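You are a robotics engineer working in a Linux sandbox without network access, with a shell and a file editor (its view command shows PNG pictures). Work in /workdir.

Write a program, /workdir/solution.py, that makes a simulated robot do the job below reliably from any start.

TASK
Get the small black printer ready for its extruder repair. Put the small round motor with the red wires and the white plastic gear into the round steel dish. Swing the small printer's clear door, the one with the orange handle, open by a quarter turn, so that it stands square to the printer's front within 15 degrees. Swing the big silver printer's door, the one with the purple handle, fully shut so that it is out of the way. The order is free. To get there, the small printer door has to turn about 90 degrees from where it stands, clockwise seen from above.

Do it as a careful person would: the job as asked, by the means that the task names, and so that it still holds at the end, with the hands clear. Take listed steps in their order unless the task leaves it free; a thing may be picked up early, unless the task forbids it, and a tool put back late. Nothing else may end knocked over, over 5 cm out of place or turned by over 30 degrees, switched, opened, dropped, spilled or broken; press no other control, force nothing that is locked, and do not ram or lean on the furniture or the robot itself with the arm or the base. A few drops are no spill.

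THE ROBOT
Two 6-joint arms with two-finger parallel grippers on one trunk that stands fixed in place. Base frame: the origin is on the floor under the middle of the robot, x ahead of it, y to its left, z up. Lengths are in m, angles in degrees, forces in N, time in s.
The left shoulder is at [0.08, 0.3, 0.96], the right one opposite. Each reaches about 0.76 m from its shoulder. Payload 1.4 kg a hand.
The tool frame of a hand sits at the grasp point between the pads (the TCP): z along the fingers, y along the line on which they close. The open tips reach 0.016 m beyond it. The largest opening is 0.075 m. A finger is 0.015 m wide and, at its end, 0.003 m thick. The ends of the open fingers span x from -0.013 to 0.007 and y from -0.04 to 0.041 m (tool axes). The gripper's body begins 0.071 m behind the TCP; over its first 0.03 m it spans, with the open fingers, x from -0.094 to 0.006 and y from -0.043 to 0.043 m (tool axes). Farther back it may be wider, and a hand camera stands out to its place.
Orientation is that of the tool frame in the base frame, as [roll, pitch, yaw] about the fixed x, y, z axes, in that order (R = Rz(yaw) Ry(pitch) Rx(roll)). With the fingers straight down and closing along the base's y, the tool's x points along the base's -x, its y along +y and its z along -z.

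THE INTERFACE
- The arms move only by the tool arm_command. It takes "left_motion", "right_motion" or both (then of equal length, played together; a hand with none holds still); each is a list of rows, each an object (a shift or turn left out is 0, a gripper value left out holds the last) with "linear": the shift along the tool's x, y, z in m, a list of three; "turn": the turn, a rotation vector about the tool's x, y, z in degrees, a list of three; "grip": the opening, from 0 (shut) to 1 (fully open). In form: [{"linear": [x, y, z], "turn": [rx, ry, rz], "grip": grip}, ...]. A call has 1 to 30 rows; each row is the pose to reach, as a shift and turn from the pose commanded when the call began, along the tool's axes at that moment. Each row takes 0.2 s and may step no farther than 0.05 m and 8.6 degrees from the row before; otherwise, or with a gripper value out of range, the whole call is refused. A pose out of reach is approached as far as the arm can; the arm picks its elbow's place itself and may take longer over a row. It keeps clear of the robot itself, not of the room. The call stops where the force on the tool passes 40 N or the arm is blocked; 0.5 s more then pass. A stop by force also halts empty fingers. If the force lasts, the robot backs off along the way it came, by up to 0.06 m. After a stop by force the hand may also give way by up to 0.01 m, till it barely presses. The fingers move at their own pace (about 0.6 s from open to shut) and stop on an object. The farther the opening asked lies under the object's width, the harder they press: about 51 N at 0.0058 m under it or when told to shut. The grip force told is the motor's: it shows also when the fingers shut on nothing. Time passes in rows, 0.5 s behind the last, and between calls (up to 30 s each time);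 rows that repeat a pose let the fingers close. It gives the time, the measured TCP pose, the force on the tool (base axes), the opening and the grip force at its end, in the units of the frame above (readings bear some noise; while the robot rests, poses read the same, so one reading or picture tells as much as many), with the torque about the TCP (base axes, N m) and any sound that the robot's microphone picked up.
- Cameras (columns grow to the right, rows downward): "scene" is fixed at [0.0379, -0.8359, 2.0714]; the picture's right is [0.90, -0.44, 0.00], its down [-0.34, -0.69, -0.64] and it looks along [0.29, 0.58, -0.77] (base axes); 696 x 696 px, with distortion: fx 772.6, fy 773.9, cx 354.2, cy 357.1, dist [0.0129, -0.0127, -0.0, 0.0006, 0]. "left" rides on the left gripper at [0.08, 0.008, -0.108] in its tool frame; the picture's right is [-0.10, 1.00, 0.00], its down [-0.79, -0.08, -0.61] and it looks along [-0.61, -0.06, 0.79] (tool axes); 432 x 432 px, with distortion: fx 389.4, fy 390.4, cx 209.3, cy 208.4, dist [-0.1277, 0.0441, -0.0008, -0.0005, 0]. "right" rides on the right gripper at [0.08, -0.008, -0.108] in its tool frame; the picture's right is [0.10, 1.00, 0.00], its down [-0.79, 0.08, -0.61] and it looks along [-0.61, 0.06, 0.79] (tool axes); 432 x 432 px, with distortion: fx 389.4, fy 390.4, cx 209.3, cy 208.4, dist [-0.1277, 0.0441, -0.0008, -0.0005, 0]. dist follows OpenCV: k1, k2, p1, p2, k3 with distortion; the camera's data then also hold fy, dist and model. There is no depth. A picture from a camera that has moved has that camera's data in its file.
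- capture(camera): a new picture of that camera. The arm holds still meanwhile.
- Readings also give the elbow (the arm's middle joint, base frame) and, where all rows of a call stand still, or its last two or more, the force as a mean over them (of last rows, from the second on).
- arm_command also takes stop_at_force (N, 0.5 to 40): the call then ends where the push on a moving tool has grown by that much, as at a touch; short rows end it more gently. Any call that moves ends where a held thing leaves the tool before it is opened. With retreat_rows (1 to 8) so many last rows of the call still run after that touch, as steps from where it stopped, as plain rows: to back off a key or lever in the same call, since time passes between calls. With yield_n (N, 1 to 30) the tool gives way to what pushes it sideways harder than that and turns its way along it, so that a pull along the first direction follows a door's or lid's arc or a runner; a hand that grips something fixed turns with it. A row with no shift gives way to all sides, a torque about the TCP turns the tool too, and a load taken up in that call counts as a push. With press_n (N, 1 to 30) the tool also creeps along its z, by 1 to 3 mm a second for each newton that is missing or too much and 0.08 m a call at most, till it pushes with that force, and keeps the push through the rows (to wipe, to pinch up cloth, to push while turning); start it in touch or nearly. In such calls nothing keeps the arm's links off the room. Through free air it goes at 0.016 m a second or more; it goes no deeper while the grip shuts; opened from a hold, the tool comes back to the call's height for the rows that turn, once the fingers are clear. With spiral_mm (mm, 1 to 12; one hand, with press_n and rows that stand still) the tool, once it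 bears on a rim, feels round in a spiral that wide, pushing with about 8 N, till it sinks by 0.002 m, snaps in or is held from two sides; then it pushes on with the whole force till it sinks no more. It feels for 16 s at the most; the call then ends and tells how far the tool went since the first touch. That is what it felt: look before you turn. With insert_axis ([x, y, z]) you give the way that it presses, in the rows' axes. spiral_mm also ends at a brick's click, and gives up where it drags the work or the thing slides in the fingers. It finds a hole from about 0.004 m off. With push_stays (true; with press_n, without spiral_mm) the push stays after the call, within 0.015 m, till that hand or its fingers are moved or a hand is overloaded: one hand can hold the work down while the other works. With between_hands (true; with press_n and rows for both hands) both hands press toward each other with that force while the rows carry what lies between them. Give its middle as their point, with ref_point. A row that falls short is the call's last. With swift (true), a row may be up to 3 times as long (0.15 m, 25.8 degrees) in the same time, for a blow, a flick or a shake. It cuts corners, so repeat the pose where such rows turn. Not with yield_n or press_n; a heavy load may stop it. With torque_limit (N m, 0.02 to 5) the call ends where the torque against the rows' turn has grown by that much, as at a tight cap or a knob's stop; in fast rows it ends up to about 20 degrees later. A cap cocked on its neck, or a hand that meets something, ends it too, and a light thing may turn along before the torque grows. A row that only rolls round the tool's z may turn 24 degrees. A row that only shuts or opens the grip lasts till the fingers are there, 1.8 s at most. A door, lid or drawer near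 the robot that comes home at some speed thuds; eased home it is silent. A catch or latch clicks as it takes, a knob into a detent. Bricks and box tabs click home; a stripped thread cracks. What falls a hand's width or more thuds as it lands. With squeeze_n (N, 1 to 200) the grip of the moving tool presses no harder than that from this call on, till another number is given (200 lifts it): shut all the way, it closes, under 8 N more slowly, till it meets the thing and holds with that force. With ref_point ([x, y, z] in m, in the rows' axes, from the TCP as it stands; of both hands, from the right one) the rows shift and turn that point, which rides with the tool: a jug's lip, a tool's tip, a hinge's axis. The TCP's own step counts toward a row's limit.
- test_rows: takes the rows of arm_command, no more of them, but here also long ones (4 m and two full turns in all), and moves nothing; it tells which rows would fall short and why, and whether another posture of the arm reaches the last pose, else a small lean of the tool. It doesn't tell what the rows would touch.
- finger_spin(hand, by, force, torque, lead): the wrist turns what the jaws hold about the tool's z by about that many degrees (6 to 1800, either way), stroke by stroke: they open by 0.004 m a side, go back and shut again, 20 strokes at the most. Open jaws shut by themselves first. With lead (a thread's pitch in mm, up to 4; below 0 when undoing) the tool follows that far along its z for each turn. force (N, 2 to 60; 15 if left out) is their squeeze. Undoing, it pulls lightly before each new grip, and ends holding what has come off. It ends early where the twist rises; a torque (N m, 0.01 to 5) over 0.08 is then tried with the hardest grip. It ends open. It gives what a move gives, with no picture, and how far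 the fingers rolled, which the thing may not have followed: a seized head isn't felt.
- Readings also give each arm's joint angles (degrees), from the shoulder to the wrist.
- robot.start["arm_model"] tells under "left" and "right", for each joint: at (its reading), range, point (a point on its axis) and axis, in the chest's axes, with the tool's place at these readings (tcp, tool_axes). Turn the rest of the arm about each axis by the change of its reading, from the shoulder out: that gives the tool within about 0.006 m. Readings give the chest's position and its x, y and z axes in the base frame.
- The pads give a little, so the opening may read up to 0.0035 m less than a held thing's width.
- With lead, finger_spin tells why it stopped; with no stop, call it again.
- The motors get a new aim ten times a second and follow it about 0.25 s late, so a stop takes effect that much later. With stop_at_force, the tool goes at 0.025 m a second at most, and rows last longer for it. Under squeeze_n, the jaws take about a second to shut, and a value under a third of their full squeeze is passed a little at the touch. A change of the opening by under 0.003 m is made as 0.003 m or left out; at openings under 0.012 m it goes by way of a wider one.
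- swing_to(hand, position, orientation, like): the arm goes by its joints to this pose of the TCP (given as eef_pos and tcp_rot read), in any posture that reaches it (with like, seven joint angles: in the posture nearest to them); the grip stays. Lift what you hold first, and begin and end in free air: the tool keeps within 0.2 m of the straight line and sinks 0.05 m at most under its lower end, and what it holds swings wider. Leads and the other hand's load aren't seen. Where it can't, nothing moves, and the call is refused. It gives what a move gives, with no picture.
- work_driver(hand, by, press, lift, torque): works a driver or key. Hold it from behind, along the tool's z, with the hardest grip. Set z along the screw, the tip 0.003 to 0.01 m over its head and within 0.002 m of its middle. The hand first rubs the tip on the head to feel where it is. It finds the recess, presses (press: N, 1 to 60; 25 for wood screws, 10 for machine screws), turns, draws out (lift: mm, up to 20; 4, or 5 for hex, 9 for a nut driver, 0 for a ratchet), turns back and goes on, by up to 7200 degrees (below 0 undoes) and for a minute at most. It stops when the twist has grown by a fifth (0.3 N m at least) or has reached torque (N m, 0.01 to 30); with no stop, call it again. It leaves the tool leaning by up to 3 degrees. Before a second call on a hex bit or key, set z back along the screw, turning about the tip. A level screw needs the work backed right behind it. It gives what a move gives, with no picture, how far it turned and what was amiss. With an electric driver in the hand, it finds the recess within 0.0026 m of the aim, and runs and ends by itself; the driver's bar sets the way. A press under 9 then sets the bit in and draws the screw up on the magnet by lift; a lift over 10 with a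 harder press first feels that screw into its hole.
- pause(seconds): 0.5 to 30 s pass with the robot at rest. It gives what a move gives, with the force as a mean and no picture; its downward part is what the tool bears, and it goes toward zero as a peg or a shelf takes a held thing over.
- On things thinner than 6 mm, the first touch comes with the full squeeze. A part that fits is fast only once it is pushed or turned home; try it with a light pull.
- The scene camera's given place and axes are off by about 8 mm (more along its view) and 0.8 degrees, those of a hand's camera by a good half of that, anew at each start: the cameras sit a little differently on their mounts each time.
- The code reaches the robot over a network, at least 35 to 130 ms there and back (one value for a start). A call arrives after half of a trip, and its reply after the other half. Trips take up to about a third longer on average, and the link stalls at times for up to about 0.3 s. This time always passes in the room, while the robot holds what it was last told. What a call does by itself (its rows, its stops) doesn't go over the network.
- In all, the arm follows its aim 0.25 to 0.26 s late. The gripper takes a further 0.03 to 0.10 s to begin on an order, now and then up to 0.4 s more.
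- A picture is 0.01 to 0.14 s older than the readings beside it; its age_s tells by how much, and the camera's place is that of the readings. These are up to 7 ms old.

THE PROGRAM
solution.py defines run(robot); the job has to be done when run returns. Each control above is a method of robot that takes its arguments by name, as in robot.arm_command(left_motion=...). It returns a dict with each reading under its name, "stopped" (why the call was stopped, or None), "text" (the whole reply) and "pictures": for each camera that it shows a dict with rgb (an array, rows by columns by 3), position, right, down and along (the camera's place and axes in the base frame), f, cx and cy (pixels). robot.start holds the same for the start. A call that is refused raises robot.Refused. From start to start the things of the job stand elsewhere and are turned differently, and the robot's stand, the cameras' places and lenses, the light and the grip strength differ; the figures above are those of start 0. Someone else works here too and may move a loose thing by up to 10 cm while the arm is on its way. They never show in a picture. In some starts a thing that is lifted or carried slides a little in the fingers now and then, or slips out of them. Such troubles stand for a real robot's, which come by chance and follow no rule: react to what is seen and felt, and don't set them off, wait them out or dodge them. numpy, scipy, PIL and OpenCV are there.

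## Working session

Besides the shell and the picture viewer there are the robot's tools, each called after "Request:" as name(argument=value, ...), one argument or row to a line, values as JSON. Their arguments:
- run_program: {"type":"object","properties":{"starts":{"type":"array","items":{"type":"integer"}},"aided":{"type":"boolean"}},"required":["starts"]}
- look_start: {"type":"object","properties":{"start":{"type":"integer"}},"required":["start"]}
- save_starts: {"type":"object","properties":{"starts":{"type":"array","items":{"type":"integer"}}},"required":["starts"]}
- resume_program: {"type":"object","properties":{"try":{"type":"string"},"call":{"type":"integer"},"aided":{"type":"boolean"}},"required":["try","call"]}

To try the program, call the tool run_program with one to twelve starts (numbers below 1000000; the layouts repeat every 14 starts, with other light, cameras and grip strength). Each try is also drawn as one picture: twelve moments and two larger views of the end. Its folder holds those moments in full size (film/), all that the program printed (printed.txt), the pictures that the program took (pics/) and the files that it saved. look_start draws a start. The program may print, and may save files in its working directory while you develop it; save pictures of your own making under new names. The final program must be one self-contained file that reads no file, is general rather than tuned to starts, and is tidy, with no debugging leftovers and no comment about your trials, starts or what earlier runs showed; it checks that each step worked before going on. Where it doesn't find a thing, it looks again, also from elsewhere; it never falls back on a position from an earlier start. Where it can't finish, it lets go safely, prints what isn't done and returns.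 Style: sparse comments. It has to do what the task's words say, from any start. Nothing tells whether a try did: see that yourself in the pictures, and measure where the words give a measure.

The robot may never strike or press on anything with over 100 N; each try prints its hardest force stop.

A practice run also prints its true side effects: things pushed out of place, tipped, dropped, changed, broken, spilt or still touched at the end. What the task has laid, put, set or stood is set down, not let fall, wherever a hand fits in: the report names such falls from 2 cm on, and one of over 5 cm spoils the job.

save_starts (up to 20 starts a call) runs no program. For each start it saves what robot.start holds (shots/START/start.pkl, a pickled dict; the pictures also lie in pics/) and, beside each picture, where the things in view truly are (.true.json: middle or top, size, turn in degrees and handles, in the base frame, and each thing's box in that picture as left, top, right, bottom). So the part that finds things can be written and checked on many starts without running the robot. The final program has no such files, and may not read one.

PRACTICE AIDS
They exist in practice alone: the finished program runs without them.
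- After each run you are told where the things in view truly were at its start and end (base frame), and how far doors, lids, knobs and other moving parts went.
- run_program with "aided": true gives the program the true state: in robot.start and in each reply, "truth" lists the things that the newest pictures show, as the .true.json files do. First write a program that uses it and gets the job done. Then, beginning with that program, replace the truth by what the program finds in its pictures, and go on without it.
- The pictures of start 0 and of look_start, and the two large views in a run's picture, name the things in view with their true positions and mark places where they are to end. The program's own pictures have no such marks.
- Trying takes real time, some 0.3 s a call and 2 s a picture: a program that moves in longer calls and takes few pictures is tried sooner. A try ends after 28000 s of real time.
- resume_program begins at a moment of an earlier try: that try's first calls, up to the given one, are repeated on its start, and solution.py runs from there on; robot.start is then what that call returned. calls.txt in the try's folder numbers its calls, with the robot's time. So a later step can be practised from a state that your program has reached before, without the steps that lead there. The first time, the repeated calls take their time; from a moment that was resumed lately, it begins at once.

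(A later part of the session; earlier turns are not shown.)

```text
truly, at the start (base frame, m): small round motor middle [0.412, 0.025, 0.76], turned -149.0 degrees; steel parts dish middle [0.291, 0.151, 0.766], turned 84.0 degrees; white gear middle [0.328, 0.332, 0.757], turned 127.0 degrees; small printer door middle [0.762, 0.21, 1.002], turned to 0.0 degrees (shut 0.0, open 115.0); big printer door middle [0.682, -0.485, 1.038], turned to 70.0 degrees (shut 0.0, open 160.0); glue stick middle [0.414, 0.357, 0.798], turned -45.0 degrees; large brass insert middle [0.417, 0.431, 0.772], slid to 0.0 (shut 0.0, open 0.006); printed block middle [0.417, 0.431, 0.76], turned -45.0 degrees; filament end middle [0.349, 0.428, 0.752], turned -37.0 degrees; label maker power button middle [0.569, 0.283, 0.79], slid to -0.0 (shut 0.0, open 0.002); label maker middle [0.582, 0.251, 0.775], turned -31.0 degrees; printed block middle [0.361, 0.488, 0.76], turned -45.0 degrees; label maker print button middle [0.617, 0.254, 0.79], slid to -0.0 (shut 0.0, open 0.002); printer print button middle [0.64, -0.294, 0.796], slid to -0.0 (shut 0.0, open 0.002); printer heat button middle [0.654, -0.308, 0.796], slid to -0.0 (shut 0.0, open 0.002); brass standoff middle [0.536, -0.105, 0.752], turned -113.0 degrees
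truly, at the end (base frame, m): small round motor middle [0.303, 0.145, 0.771], turned -144.0 degrees; steel parts dish middle [0.292, 0.151, 0.766], turned 85.0 degrees; white gear middle [0.268, 0.176, 0.768], turned 130.0 degrees; small printer door middle [0.583, 0.205, 1.002], turned to 89.3 degrees (shut 0.0, open 115.0); big printer door middle [0.697, -0.291, 1.038], turned to 0.0 degrees (shut 0.0, open 160.0); glue stick middle [0.414, 0.357, 0.798], turned -45.0 degrees; filament end middle [0.349, 0.428, 0.752], turned -37.0 degrees; printed block middle [0.417, 0.431, 0.76], turned -45.0 degrees; printed block middle [0.361, 0.488, 0.76], turned -45.0 degrees; press handle middle [0.312, 0.637, 0.954], slid to -0.0 (shut 0.0, open 0.058); pliers middle [0.218, 0.542, 0.758], turned -41.0 degrees; label maker power button middle [0.569, 0.283, 0.79], slid to -0.0 (shut 0.0, open 0.002); threaded rod middle [0.643, -0.173, 0.95], turned to -0.0 degrees (shut 0.0, open 360.0); failed print middle [0.426, 0.55, 0.756], turned -70.0 degrees; iron's lead middle [0.315, 0.702, 0.972]; label maker middle [0.582, 0.251, 0.775], turned -31.0 degrees
truly, parts that move: small printer door turns from 0 (shut) to 115 (open) degrees: 0 at the start, 0 to 89.3 on the way, 89.3 at the end; big printer door turns from 0 (shut) to 160 (open) degrees: 70 at the start, -0 to 70.3 on the way, 0 at the end; large brass insert slides from 0 (shut) to 6 (open) mm: 0 at the start, 0 to 0 on the way, 0 at the end; label maker power button slides from 0 (shut) to 2 (open) mm: -0 at the start, -0 to -0 on the way, -0 at the end; label maker print button slides from 0 (shut) to 2 (open) mm: -0 at the start, -0 to -0 on the way, -0 at the end; printer print button slides from 0 (shut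) to 2 (open) mm: -0 at the start, -0 to -0 on the way, -0 at the end; printer heat button slides from 0 (shut) to 2 (open) mm: -0 at the start, -0 to -0 on the way, -0 at the end; press handle slides from 0 (shut) to 58 (open) mm: -0 at the start, -0 to -0 on the way, -0 at the end

start 46: the program ran to its end; ended at 252 s after 148 calls; force stops 0; side effects: none; picture: runs/018_start46/film.png
truly, at the start (base frame, m): small round motor middle [0.442, 0.106, 0.76], turned 3.0 degrees; steel parts dish middle [0.354, 0.197, 0.766], turned -51.0 degrees; white gear middle [0.232, 0.322, 0.757], turned -158.0 degrees; small printer door middle [0.762, 0.281, 1.002], turned to 0.0 degrees (shut 0.0, open 115.0); big printer door middle [0.682, -0.415, 1.038], turned to 70.0 degrees (shut 0.0, open 160.0); glue stick middle [0.414, 0.428, 0.798], turned -45.0 degrees; label maker power button middle [0.569, 0.354, 0.79], slid to -0.0 (shut 0.0, open 0.002); label maker middle [0.582, 0.322, 0.775], turned -31.0 degrees; printed block middle [0.417, 0.502, 0.76], turned -45.0 degrees; label maker print button middle [0.617, 0.325, 0.79], slid to -0.0 (shut 0.0, open 0.002); filament end middle [0.349, 0.498, 0.752], turned -37.0 degrees; steel drive gear middle [0.586, 0.171, 0.754], turned -15.0 degrees; 6 mm screw middle [0.555, 0.13, 0.752], turned -9.0 degrees; printer print button middle [0.64, -0.223, 0.796], slid to -0.0 (shut 0.0, open 0.002); steel pin middle [0.59, 0.151, 0.751], turned -25.0 degrees; steel pin middle [0.582, 0.138, 0.751], turned -55.0 degrees
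truly, at the end (base frame, m): small round motor middle [0.352, 0.206, 0.771], turned -12.0 degrees; steel parts dish middle [0.354, 0.197, 0.766], turned -51.0 degrees; white gear middle [0.352, 0.23, 0.768], turned 98.0 degrees; small printer door middle [0.583, 0.276, 1.002], turned to 89.4 degrees (shut 0.0, open 115.0); big printer door middle [0.697, -0.22, 1.038], turned to 0.0 degrees (shut 0.0, open 160.0); glue stick middle [0.414, 0.428, 0.798], turned -45.0 degrees; filament end middle [0.349, 0.498, 0.752], turned -37.0 degrees; printed block middle [0.417, 0.502, 0.76], turned -45.0 degrees; printed block middle [0.361, 0.559, 0.76], turned -45.0 degrees; label maker power button middle [0.569, 0.354, 0.79], slid to -0.0 (shut 0.0, open 0.002); label maker middle [0.582, 0.322, 0.775], turned -31.0 degrees; label maker print button middle [0.617, 0.325, 0.79], slid to -0.0 (shut 0.0, open 0.002); press handle middle [0.312, 0.708, 0.954], slid to -0.0 (shut 0.0, open 0.058); threaded rod middle [0.643, -0.102, 0.95], turned to -0.0 degrees (shut 0.0, open 360.0); printer print button middle [0.64, -0.223, 0.796], slid to -0.0 (shut 0.0, open 0.002); pliers middle [0.218, 0.612, 0.758], turned -41.0 degrees
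truly, parts that move: small printer door turns from 0 (shut) to 115 (open) degrees: 0 at the start, 0 to 89.4 on the way, 89.4 at the end; big printer door turns from 0 (shut) to 160 (open) degrees: 70 at the start, -0 to 70.1 on the way, 0 at the end; label maker power button slides from 0 (shut) to 2 (open) mm: -0 at the start, -0 to -0 on the way, -0 at the end; label maker print button slides from 0 (shut) to 2 (open) mm: -0 at the start, -0 to -0 on the way, -0 at the end; printer print button slides from 0 (shut) to 2 (open) mm: -0 at the start, -0 to -0 on the way, -0 at the end; printer heat button slides from 0 (shut) to 2 (open) mm: -0 at the start, -0 to -0 on the way, -0 at the end; printer home button slides from 0 (shut) to 2 (open) mm: -0 at the start, -0 to -0 on the way, -0 at the end; press handle slides from 0 (shut) to 58 (open) mm: -0 at the start, -0 to -0 on the way, -0 at the end

start 47: the program ran to its end; ended at 250 s after 163 calls; force stops 0; side effects: none; picture: runs/018_start47/film.png
truly, at the start (base frame, m): small round motor middle [0.464, 0.023, 0.76], turned 85.0 degrees; steel parts dish middle [0.308, 0.176, 0.766], turned 156.0 degrees; white gear middle [0.297, 0.4, 0.757], turned 134.0 degrees; small printer door middle [0.762, 0.21, 1.002], turned to 0.0 degrees (shut 0.0, open 115.0); big printer door middle [0.682, -0.485, 1.038], turned to 70.0 degrees (shut 0.0, open 160.0); glue stick middle [0.414, 0.357, 0.798], turned -45.0 degrees; large brass insert middle [0.417, 0.431, 0.772], slid to 0.0 (shut 0.0, open 0.006); printed block middle [0.417, 0.431, 0.76], turned -45.0 degrees; filament end middle [0.349, 0.428, 0.752], turned -37.0 degrees; label maker power button middle [0.569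, 0.283, 0.79], slid to -0.0 (shut 0.0, open 0.002); label maker middle [0.582, 0.251, 0.775], turned -31.0 degrees; printed block middle [0.361, 0.488, 0.76], turned -45.0 degrees; label maker print button middle [0.617, 0.254, 0.79], slid to -0.0 (shut 0.0, open 0.002); printer print button middle [0.64, -0.294, 0.796], slid to -0.0 (shut 0.0, open 0.002); brass standoff middle [0.536, -0.105, 0.752], turned -113.0 degrees; printer heat button middle [0.654, -0.308, 0.796], slid to -0.0 (shut 0.0, open 0.002)
truly, at the end (base frame, m): steel parts dish middle [0.306, 0.176, 0.766], turned 155.0 degrees; small printer door middle [0.583, 0.205, 1.002], turned to 89.4 degrees (shut 0.0, open 115.0); big printer door middle [0.697, -0.291, 1.038], turned to 0.0 degrees (shut 0.0, open 160.0); printed block middle [0.361, 0.488, 0.76], turned -45.0 degrees; press handle middle [0.312, 0.637, 0.954], slid to -0.0 (shut 0.0, open 0.058); threaded rod middle [0.643, -0.173, 0.95], turned to -0.0 degrees (shut 0.0, open 360.0); pliers middle [0.218, 0.542, 0.758], turned -41.0 degrees; printer print button middle [0.64, -0.294, 0.796], slid to -0.0 (shut 0.0, open 0.002); failed print middle [0.426, 0.55, 0.756], turned -70.0 degrees; printer heat button middle [0.654, -0.308, 0.796], slid to -0.0 (shut 0.0, open 0.002); brass standoff middle [0.536, -0.105, 0.752], turned -113.0 degrees; iron's lead middle [0.315, 0.702, 0.972]; printer home button middle [0.669, -0.321, 0.796], slid to -0.0 (shut 0.0, open 0.002); 16 mm screw middle [0.52, -0.071, 0.752], turned -22.0 degrees; label maker middle [0.582, 0.251, 0.775], turned -31.0 degrees; 7 mm screw middle [0.516, -0.061, 0.752], turned -168.0 degrees
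truly, parts that move: small printer door turns from 0 (shut) to 115 (open) degrees: 0 at the start, 0 to 89.4 on the way, 89.4 at the end; big printer door turns from 0 (shut) to 160 (open) degrees: 70 at the start, -0 to 70.7 on the way, 0 at the end; large brass insert slides from 0 (shut) to 6 (open) mm: 0 at the start, 0 to 0 on the way, 0 at the end; label maker power button slides from 0 (shut) to 2 (open) mm: -0 at the start, -0 to -0 on the way, -0 at the end; label maker print button slides from 0 (shut) to 2 (open) mm: -0 at the start, -0 to -0 on the way, -0 at the end; printer print button slides from 0 (shut) to 2 (open) mm: -0 at the start, -0 to -0 on the way, -0 at the end; printer heat button slides from 0 (shut) to 2 (open) mm: -0 at the start, -0 to -0 on the way, -0 at the end; press handle slides from 0 (shut) to 58 (open) mm: -0 at the start, -0 to -0 on the way, -0 at the end

start 48: the program ran to its end; ended at 228 s after 149 calls; force stops 0; side effects: none; picture: runs/018_start48/film.png
truly, at the start (base frame, m): small round motor middle [0.433, 0.189, 0.76], turned 118.0 degrees; steel parts dish middle [0.317, 0.26, 0.766], turned 39.0 degrees; white gear middle [0.378, 0.431, 0.757], turned 13.0 degrees; small printer door middle [0.762, 0.352, 1.002], turned to 0.0 degrees (shut 0.0, open 115.0); big printer door middle [0.682, -0.344, 1.038], turned to 70.0 degrees (shut 0.0, open 160.0); glue stick middle [0.414, 0.499, 0.798], turned -45.0 degrees; 6 mm screw middle [0.555, 0.201, 0.752], turned -9.0 degrees; label maker power button middle [0.569, 0.425, 0.79], slid to -0.0 (shut 0.0, open 0.002); steel drive gear middle [0.586, 0.241, 0.754], turned -15.0 degrees; steel pin middle [0.582, 0.208, 0.751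], turned -55.0 degrees; 12 mm screw middle [0.524, 0.137, 0.752], turned -163.0 degrees; steel pin middle [0.59, 0.221, 0.751], turned -25.0 degrees; steel pin middle [0.59, 0.214, 0.751], turned -31.0 degrees; label maker middle [0.582, 0.393, 0.775], turned -31.0 degrees; label maker print button middle [0.617, 0.395, 0.79], slid to -0.0 (shut 0.0, open 0.002); 6 mm screw middle [0.534, 0.126, 0.752], turned 36.0 degrees
truly, at the end (base frame, m): small round motor middle [0.314, 0.258, 0.771], turned 108.0 degrees; steel parts dish middle [0.315, 0.258, 0.766], turned 42.0 degrees; white gear middle [0.306, 0.245, 0.768], turned 34.0 degrees; small printer door middle [0.584, 0.345, 1.002], turned to 88.5 degrees (shut 0.0, open 115.0); big printer door middle [0.697, -0.149, 1.038], turned to 0.0 degrees (shut 0.0, open 160.0); glue stick middle [0.414, 0.499, 0.798], turned -45.0 degrees; filament end middle [0.349, 0.569, 0.752], turned -37.0 degrees; label maker power button middle [0.569, 0.425, 0.79], slid to -0.0 (shut 0.0, open 0.002); large brass insert middle [0.417, 0.573, 0.772], slid to 0.0 (shut 0.0, open 0.006); printed block middle [0.417, 0.573, 0.76], turned -45.0 degrees; label maker middle [0.582, 0.393, 0.775], turned -31.0 degrees; label maker print button middle [0.617, 0.395, 0.79], slid to -0.0 (shut 0.0, open 0.002); printed block middle [0.361, 0.629, 0.76], turned -45.0 degrees; printer print button middle [0.64, -0.153, 0.796], slid to -0.0 (shut 0.0, open 0.002); printer heat button middle [0.654, -0.166, 0.796], slid to -0.0 (shut 0.0, open 0.002); threaded rod middle [0.643, -0.032, 0.95], turned to -0.0 degrees (shut 0.0, open 360.0)
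truly, parts that move: small printer door turns from 0 (shut) to 115 (open) degrees: 0 at the start, 0 to 88.5 on the way, 88.5 at the end; big printer door turns from 0 (shut) to 160 (open) degrees: 70 at the start, -0 to 70.3 on the way, 0 at the end; label maker power button slides from 0 (shut) to 2 (open) mm: -0 at the start, -0 to -0 on the way, -0 at the end; label maker print button slides from 0 (shut) to 2 (open) mm: -0 at the start, -0 to -0 on the way, -0 at the end; large brass insert slides from 0 (shut) to 6 (open) mm: 0 at the start, 0 to 0 on the way, 0 at the end; printer home button slides from 0 (shut) to 2 (open) mm: -0 at the start, -0 to -0 on the way, -0 at the end; printer bed button slides from 0 (shut) to 2 (open) mm: -0 at the start, -0 to -0 on the way, -0 at the end; printer light button slides from 0 (shut) to 2 (open) mm: -0 at the start, -0 to -0 on the way, -0 at the end

start 49: the program ran to its end; ended at 248 s after 161 calls; force stops 0; side effects: none; picture: runs/018_start49/film.png
truly, at the start (base frame, m): small round motor middle [0.465, 0.047, 0.76], turned -146.0 degrees; steel parts dish middle [0.375, 0.127, 0.766], turned -135.0 degrees; white gear middle [0.401, 0.263, 0.757], turned -33.0 degrees; small printer door middle [0.762, 0.21, 1.002], turned to 0.0 degrees (shut 0.0, open 115.0); big printer door middle [0.682, -0.485, 1.038], turned to 70.0 degrees (shut 0.0, open 160.0); glue stick middle [0.414, 0.357, 0.798], turned -45.0 degrees; large brass insert middle [0.417, 0.431, 0.772], slid to 0.0 (shut 0.0, open 0.006); printed block middle [0.417, 0.431, 0.76], turned -45.0 degrees; filament end middle [0.349, 0.428, 0.752], turned -37.0 degrees; label maker power button middle [0.569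, 0.283, 0.79], slid to -0.0 (shut 0.0, open 0.002); label maker middle [0.582, 0.251, 0.775], turned -31.0 degrees; printed block middle [0.361, 0.488, 0.76], turned -45.0 degrees; label maker print button middle [0.617, 0.254, 0.79], slid to -0.0 (shut 0.0, open 0.002); printer print button middle [0.64, -0.294, 0.796], slid to -0.0 (shut 0.0, open 0.002); brass standoff middle [0.536, -0.105, 0.752], turned -113.0 degrees; printer heat button middle [0.654, -0.308, 0.796], slid to -0.0 (shut 0.0, open 0.002)
truly, at the end (base frame, m): small round motor middle [0.378, 0.127, 0.771], turned -147.0 degrees; steel parts dish middle [0.375, 0.127, 0.766], turned -135.0 degrees; white gear middle [0.396, 0.101, 0.768], turned -36.0 degrees; small printer door middle [0.583, 0.204, 1.002], turned to 89.1 degrees (shut 0.0, open 115.0); big printer door middle [0.697, -0.291, 1.038], turned to 0.0 degrees (shut 0.0, open 160.0); glue stick middle [0.414, 0.357, 0.798], turned -45.0 degrees; printed block middle [0.417, 0.431, 0.76], turned -45.0 degrees; printed block middle [0.361, 0.488, 0.76], turned -45.0 degrees; press handle middle [0.312, 0.637, 0.954], slid to -0.0 (shut 0.0, open 0.058); pliers middle [0.218, 0.542, 0.758], turned -41.0 degrees; threaded rod middle [0.643, -0.173, 0.95], turned to -0.0 degrees (shut 0.0, open 360.0); label maker power button middle [0.569, 0.283, 0.79], slid to -0.0 (shut 0.0, open 0.002); failed print middle [0.426, 0.55, 0.756], turned -70.0 degrees; iron's lead middle [0.315, 0.702, 0.972]; printer print button middle [0.64, -0.294, 0.796], slid to -0.0 (shut 0.0, open 0.002); label maker middle [0.582, 0.251, 0.775], turned -31.0 degrees
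truly, parts that move: small printer door turns from 0 (shut) to 115 (open) degrees: 0 at the start, 0 to 89.1 on the way, 89.1 at the end; big printer door turns from 0 (shut) to 160 (open) degrees: 70 at the start, -0 to 70.6 on the way, 0 at the end; large brass insert slides from 0 (shut) to 6 (open) mm: 0 at the start, 0 to 0 on the way, 0 at the end; label maker power button slides from 0 (shut) to 2 (open) mm: -0 at the start, -0 to -0 on the way, -0 at the end; label maker print button slides from 0 (shut) to 2 (open) mm: -0 at the start, -0 to -0 on the way, -0 at the end; printer print button slides from 0 (shut) to 2 (open) mm: -0 at the start, -0 to -0 on the way, -0 at the end; printer heat button slides from 0 (shut) to 2 (open) mm: -0 at the start, -0 to -0 on the way, -0 at the end; press handle slides from 0 (shut) to 58 (open) mm: -0 at the start, -0 to -0 on the way, -0 at the end

start 50: the program ran to its end; ended at 238 s after 160 calls; force stops 0; side effects: none; picture: runs/018_start50/film.png
truly, at the start (base frame, m): small round motor middle [0.421, 0.071, 0.76], turned 91.0 degrees; steel parts dish middle [0.322, 0.238, 0.766], turned 156.0 degrees; white gear middle [0.223, 0.344, 0.757], turned 115.0 degrees; small printer door middle [0.762, 0.281, 1.002], turned to 0.0 degrees (shut 0.0, open 115.0); big printer door middle [0.682, -0.415, 1.038], turned to 70.0 degrees (shut 0.0, open 160.0); glue stick middle [0.414, 0.428, 0.798], turned -45.0 degrees; label maker power button middle [0.569, 0.354, 0.79], slid to -0.0 (shut 0.0, open 0.002); label maker middle [0.582, 0.322, 0.775], turned -31.0 degrees; printed block middle [0.417, 0.502, 0.76], turned -45.0 degrees; label maker print button middle [0.617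, 0.325, 0.79], slid to -0.0 (shut 0.0, open 0.002); filament end middle [0.349, 0.498, 0.752], turned -37.0 degrees; steel drive gear middle [0.586, 0.171, 0.754], turned -15.0 degrees; printer print button middle [0.64, -0.223, 0.796], slid to -0.0 (shut 0.0, open 0.002); steel pin middle [0.59, 0.151, 0.751], turned -25.0 degrees; printer heat button middle [0.654, -0.237, 0.796], slid to -0.0 (shut 0.0, open 0.002); printer home button middle [0.669, -0.251, 0.796], slid to -0.0 (shut 0.0, open 0.002)
truly, at the end (base frame, m): small round motor middle [0.318, 0.234, 0.771], turned 86.0 degrees; steel parts dish middle [0.322, 0.238, 0.766], turned 156.0 degrees; white gear middle [0.289, 0.234, 0.768], turned -179.0 degrees; small printer door middle [0.582, 0.276, 1.002], turned to 89.8 degrees (shut 0.0, open 115.0); big printer door middle [0.697, -0.22, 1.038], turned to 0.0 degrees (shut 0.0, open 160.0); glue stick middle [0.414, 0.428, 0.798], turned -45.0 degrees; filament end middle [0.349, 0.498, 0.752], turned -37.0 degrees; printed block middle [0.417, 0.502, 0.76], turned -45.0 degrees; printed block middle [0.361, 0.559, 0.76], turned -45.0 degrees; label maker power button middle [0.569, 0.354, 0.79], slid to -0.0 (shut 0.0, open 0.002); threaded rod middle [0.643, -0.102, 0.95], turned to -0.0 degrees (shut 0.0, open 360.0); printer print button middle [0.64, -0.223, 0.796], slid to -0.0 (shut 0.0, open 0.002); label maker middle [0.582, 0.322, 0.775], turned -31.0 degrees; printer heat button middle [0.654, -0.237, 0.796], slid to -0.0 (shut 0.0, open 0.002); label maker print button middle [0.617, 0.325, 0.79], slid to -0.0 (shut 0.0, open 0.002); press handle middle [0.312, 0.708, 0.954], slid to -0.0 (shut 0.0, open 0.058)
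truly, parts that move: small printer door turns from 0 (shut) to 115 (open) degrees: 0 at the start, 0 to 89.8 on the way, 89.8 at the end; big printer door turns from 0 (shut) to 160 (open) degrees: 70 at the start, -0 to 70.5 on the way, 0 at the end; label maker power button slides from 0 (shut) to 2 (open) mm: -0 at the start, -0 to -0 on the way, -0 at the end; label maker print button slides from 0 (shut) to 2 (open) mm: -0 at the start, -0 to -0 on the way, -0 at the end; printer print button slides from 0 (shut) to 2 (open) mm: -0 at the start, -0 to -0 on the way, -0 at the end; printer heat button slides from 0 (shut) to 2 (open) mm: -0 at the start, -0 to -0 on the way, -0 at the end; printer home button slides from 0 (shut) to 2 (open) mm: -0 at the start, -0 to -0 on the way, -0 at the end; press handle slides from 0 (shut) to 58 (open) mm: -0 at the start, -0 to -0 on the way, -0 at the end

start 51: the program ran to its end; ended at 252 s after 149 calls; force stops 0; side effects: none; picture: runs/018_start51/film.png
truly, at the start (base frame, m): small round motor middle [0.38, 0.113, 0.76], turned 141.0 degrees; steel parts dish middle [0.354, 0.24, 0.766], turned -45.0 degrees; white gear middle [0.283, 0.353, 0.757], turned 169.0 degrees; small printer door middle [0.691, 0.281, 1.002], turned to 0.0 degrees (shut 0.0, open 115.0); big printer door middle [0.611, -0.415, 1.038], turned to 70.0 degrees (shut 0.0, open 160.0); label maker power button middle [0.498, 0.354, 0.79], slid to -0.0 (shut 0.0, open 0.002); glue stick middle [0.343, 0.428, 0.798], turned -45.0 degrees; label maker middle [0.511, 0.322, 0.775], turned -31.0 degrees; label maker print button middle [0.547, 0.325, 0.79], slid to -0.0 (shut 0.0, open 0.002); printer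 print button middle [0.569, -0.223, 0.796], slid to -0.0 (shut 0.0, open 0.002); printer heat button middle [0.583, -0.237, 0.796], slid to -0.0 (shut 0.0, open 0.002); steel drive gear middle [0.515, 0.171, 0.754], turned -15.0 degrees; printer home button middle [0.598, -0.251, 0.796], slid to -0.0 (shut 0.0, open 0.002); 6 mm screw middle [0.484, 0.13, 0.752], turned -9.0 degrees; steel pin middle [0.519, 0.151, 0.751], turned -25.0 degrees; printer bed button middle [0.613, -0.264, 0.796], slid to -0.0 (shut 0.0, open 0.002)
truly, at the end (base frame, m): small round motor middle [0.352, 0.237, 0.771], turned 160.0 degrees; steel parts dish middle [0.354, 0.24, 0.766], turned -45.0 degrees; white gear middle [0.349, 0.209, 0.768], turned -112.0 degrees; small printer door middle [0.51, 0.277, 1.002], turned to 90.4 degrees (shut 0.0, open 115.0); big printer door middle [0.627, -0.22, 1.038], turned to 0.0 degrees (shut 0.0, open 160.0); glue stick middle [0.343, 0.428, 0.798], turned -45.0 degrees; label maker power button middle [0.498, 0.354, 0.79], slid to -0.0 (shut 0.0, open 0.002); printed block middle [0.346, 0.502, 0.76], turned -45.0 degrees; filament end middle [0.278, 0.498, 0.752], turned -37.0 degrees; threaded rod middle [0.572, -0.102, 0.95], turned to -0.0 degrees (shut 0.0, open 360.0); printer print button middle [0.569, -0.223, 0.796], slid to -0.0 (shut 0.0, open 0.002); printer heat button middle [0.583, -0.237, 0.796], slid to -0.0 (shut 0.0, open 0.002); label maker middle [0.511, 0.322, 0.775], turned -31.0 degrees; printer home button middle [0.598, -0.251, 0.796], slid to -0.0 (shut 0.0, open 0.002); printed block middle [0.29, 0.559, 0.76], turned -45.0 degrees; printer bed button middle [0.613, -0.264, 0.796], slid to -0.0 (shut 0.0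, open 0.002)
truly, parts that move: small printer door turns from 0 (shut) to 115 (open) degrees: 0 at the start, 0 to 90.4 on the way, 90.4 at the end; big printer door turns from 0 (shut) to 160 (open) degrees: 70 at the start, -0 to 70.3 on the way, 0 at the end; label maker power button slides from 0 (shut) to 2 (open) mm: -0 at the start, -0 to -0 on the way, -0 at the end; label maker print button slides from 0 (shut) to 2 (open) mm: -0 at the start, -0 to -0 on the way, -0 at the end; printer print button slides from 0 (shut) to 2 (open) mm: -0 at the start, -0 to -0 on the way, -0 at the end; printer heat button slides from 0 (shut) to 2 (open) mm: -0 at the start, -0 to -0 on the way, -0 at the end; printer home button slides from 0 (shut) to 2 (open) mm: -0 at the start, -0 to -0 on the way, -0 at the end; printer bed button slides from 0 (shut) to 2 (open) mm: -0 at the start, -0 to -0 on the way, -0 at the end

start 52: the program ran to its end; ended at 243 s after 151 calls; force stops 0; side effects: none; picture: runs/018_start52/film.png
truly, at the start (base frame, m): small round motor middle [0.467, 0.16, 0.76], turned 145.0 degrees; steel parts dish middle [0.346, 0.214, 0.766], turned -139.0 degrees; white gear middle [0.362, 0.364, 0.757], turned 127.0 degrees; small printer door middle [0.762, 0.281, 1.002], turned to 0.0 degrees (shut 0.0, open 115.0); big printer door middle [0.682, -0.415, 1.038], turned to 70.0 degrees (shut 0.0, open 160.0); glue stick middle [0.414, 0.428, 0.798], turned -45.0 degrees; label maker power button middle [0.569, 0.354, 0.79], slid to -0.0 (shut 0.0, open 0.002); label maker middle [0.582, 0.322, 0.775], turned -31.0 degrees; printed block middle [0.417, 0.502, 0.76], turned -45.0 degrees; label maker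 print button middle [0.617, 0.325, 0.79], slid to -0.0 (shut 0.0, open 0.002); filament end middle [0.349, 0.498, 0.752], turned -37.0 degrees; steel drive gear middle [0.586, 0.171, 0.754], turned -15.0 degrees; printer print button middle [0.64, -0.223, 0.796], slid to -0.0 (shut 0.0, open 0.002); printer heat button middle [0.654, -0.237, 0.796], slid to -0.0 (shut 0.0, open 0.002); printer home button middle [0.669, -0.251, 0.796], slid to -0.0 (shut 0.0, open 0.002); purple spacer middle [0.62, 0.17, 0.753], turned -3.0 degrees
truly, at the end (base frame, m): small round motor middle [0.346, 0.209, 0.771], turned 143.0 degrees; steel parts dish middle [0.346, 0.214, 0.766], turned -138.0 degrees; white gear middle [0.329, 0.186, 0.768], turned -120.0 degrees; small printer door middle [0.582, 0.277, 1.002], turned to 90.0 degrees (shut 0.0, open 115.0); big printer door middle [0.697, -0.22, 1.038], turned to 0.0 degrees (shut 0.0, open 160.0); glue stick middle [0.414, 0.428, 0.798], turned -45.0 degrees; large brass insert middle [0.417, 0.502, 0.772], slid to 0.0 (shut 0.0, open 0.006); printed block middle [0.417, 0.502, 0.76], turned -45.0 degrees; printed block middle [0.361, 0.559, 0.76], turned -45.0 degrees; label maker power button middle [0.569, 0.354, 0.79], slid to -0.0 (shut 0.0, open 0.002); threaded rod middle [0.643, -0.102, 0.95], turned to -0.0 degrees (shut 0.0, open 360.0); printer print button middle [0.64, -0.223, 0.796], slid to -0.0 (shut 0.0, open 0.002); printer heat button middle [0.654, -0.237, 0.796], slid to -0.0 (shut 0.0, open 0.002); label maker middle [0.582, 0.322, 0.775], turned -31.0 degrees; printer home button middle [0.669, -0.251, 0.796], slid to -0.0 (shut 0.0, open 0.002); label maker print button middle [0.617, 0.325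, 0.79], slid to -0.0 (shut 0.0, open 0.002)
truly, parts that move: small printer door turns from 0 (shut) to 115 (open) degrees: 0 at the start, 0 to 90 on the way, 90 at the end; big printer door turns from 0 (shut) to 160 (open) degrees: 70 at the start, -0 to 70.6 on the way, 0 at the end; label maker power button slides from 0 (shut) to 2 (open) mm: -0 at the start, -0 to -0 on the way, -0 at the end; label maker print button slides from 0 (shut) to 2 (open) mm: -0 at the start, -0 to -0 on the way, -0 at the end; printer print button slides from 0 (shut) to 2 (open) mm: -0 at the start, -0 to -0 on the way, -0 at the end; printer heat button slides from 0 (shut) to 2 (open) mm: -0 at the start, -0 to -0 on the way, -0 at the end; printer home button slides from 0 (shut) to 2 (open) mm: -0 at the start, -0 to -0 on the way, -0 at the end; printer bed button slides from 0 (shut) to 2 (open) mm: -0 at the start, -0 to -0 on the way, -0 at the end

start 53: the program ran to its end; ended at 230 s after 147 calls; force stops 0; side effects: none; picture: runs/018_start53/film.png
truly, at the start (base frame, m): small round motor middle [0.485, 0.118, 0.76], turned -93.0 degrees; steel parts dish middle [0.424, 0.24, 0.766], turned -45.0 degrees; white gear middle [0.328, 0.303, 0.757], turned 92.0 degrees; small printer door middle [0.762, 0.281, 1.002], turned to 0.0 degrees (shut 0.0, open 115.0); big printer door middle [0.682, -0.415, 1.038], turned to 70.0 degrees (shut 0.0, open 160.0); glue stick middle [0.414, 0.428, 0.798], turned -45.0 degrees; label maker power button middle [0.569, 0.354, 0.79], slid to -0.0 (shut 0.0, open 0.002); label maker middle [0.582, 0.322, 0.775], turned -31.0 degrees; label maker print button middle [0.617, 0.325, 0.79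], slid to -0.0 (shut 0.0, open 0.002); steel drive gear middle [0.586, 0.171, 0.754], turned -15.0 degrees; printer print button middle [0.64, -0.223, 0.796], slid to -0.0 (shut 0.0, open 0.002); printer heat button middle [0.654, -0.237, 0.796], slid to -0.0 (shut 0.0, open 0.002); printer home button middle [0.669, -0.251, 0.796], slid to -0.0 (shut 0.0, open 0.002); purple spacer middle [0.62, 0.17, 0.753], turned -3.0 degrees; printer bed button middle [0.683, -0.264, 0.796], slid to -0.0 (shut 0.0, open 0.002); 12 mm screw middle [0.524, 0.066, 0.752], turned -163.0 degrees
truly, at the end (base frame, m): small round motor middle [0.431, 0.238, 0.771], turned -98.0 degrees; steel parts dish middle [0.425, 0.24, 0.766], turned -45.0 degrees; white gear middle [0.458, 0.241, 0.768], turned 8.0 degrees; small printer door middle [0.586, 0.273, 1.002], turned to 87.6 degrees (shut 0.0, open 115.0); big printer door middle [0.697, -0.22, 1.038], turned to 0.0 degrees (shut 0.0, open 160.0); glue stick middle [0.414, 0.428, 0.798], turned -45.0 degrees; printed block middle [0.417, 0.502, 0.76], turned -45.0 degrees; printed block middle [0.361, 0.559, 0.76], turned -45.0 degrees; label maker power button middle [0.569, 0.354, 0.79], slid to -0.0 (shut 0.0, open 0.002); threaded rod middle [0.643, -0.102, 0.95], turned to -0.0 degrees (shut 0.0, open 360.0); printer print button middle [0.64, -0.223, 0.796], slid to -0.0 (shut 0.0, open 0.002); press handle middle [0.312, 0.708, 0.954], slid to -0.0 (shut 0.0, open 0.058); printer heat button middle [0.654, -0.237, 0.796], slid to -0.0 (shut 0.0, open 0.002); pliers middle [0.218, 0.612, 0.758], turned -41.0 degrees; label maker middle [0.582, 0.322, 0.775], turned -31.0 degrees; printer home button middle [0.669, -0.251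, 0.796], slid to -0.0 (shut 0.0, open 0.002)
truly, parts that move: small printer door turns from 0 (shut) to 115 (open) degrees: 0 at the start, 0 to 87.6 on the way, 87.6 at the end; big printer door turns from 0 (shut) to 160 (open) degrees: 70 at the start, -0 to 70.4 on the way, 0 at the end; label maker power button slides from 0 (shut) to 2 (open) mm: -0 at the start, -0 to -0 on the way, -0 at the end; label maker print button slides from 0 (shut) to 2 (open) mm: -0 at the start, -0 to -0 on the way, -0 at the end; printer print button slides from 0 (shut) to 2 (open) mm: -0 at the start, -0 to -0 on the way, -0 at the end; printer heat button slides from 0 (shut) to 2 (open) mm: -0 at the start, -0 to -0 on the way, -0 at the end; printer home button slides from 0 (shut) to 2 (open) mm: -0 at the start, -0 to -0 on the way, -0 at the end; printer bed button slides from 0 (shut) to 2 (open) mm: -0 at the start, -0 to -0 on the way, -0 at the end
```

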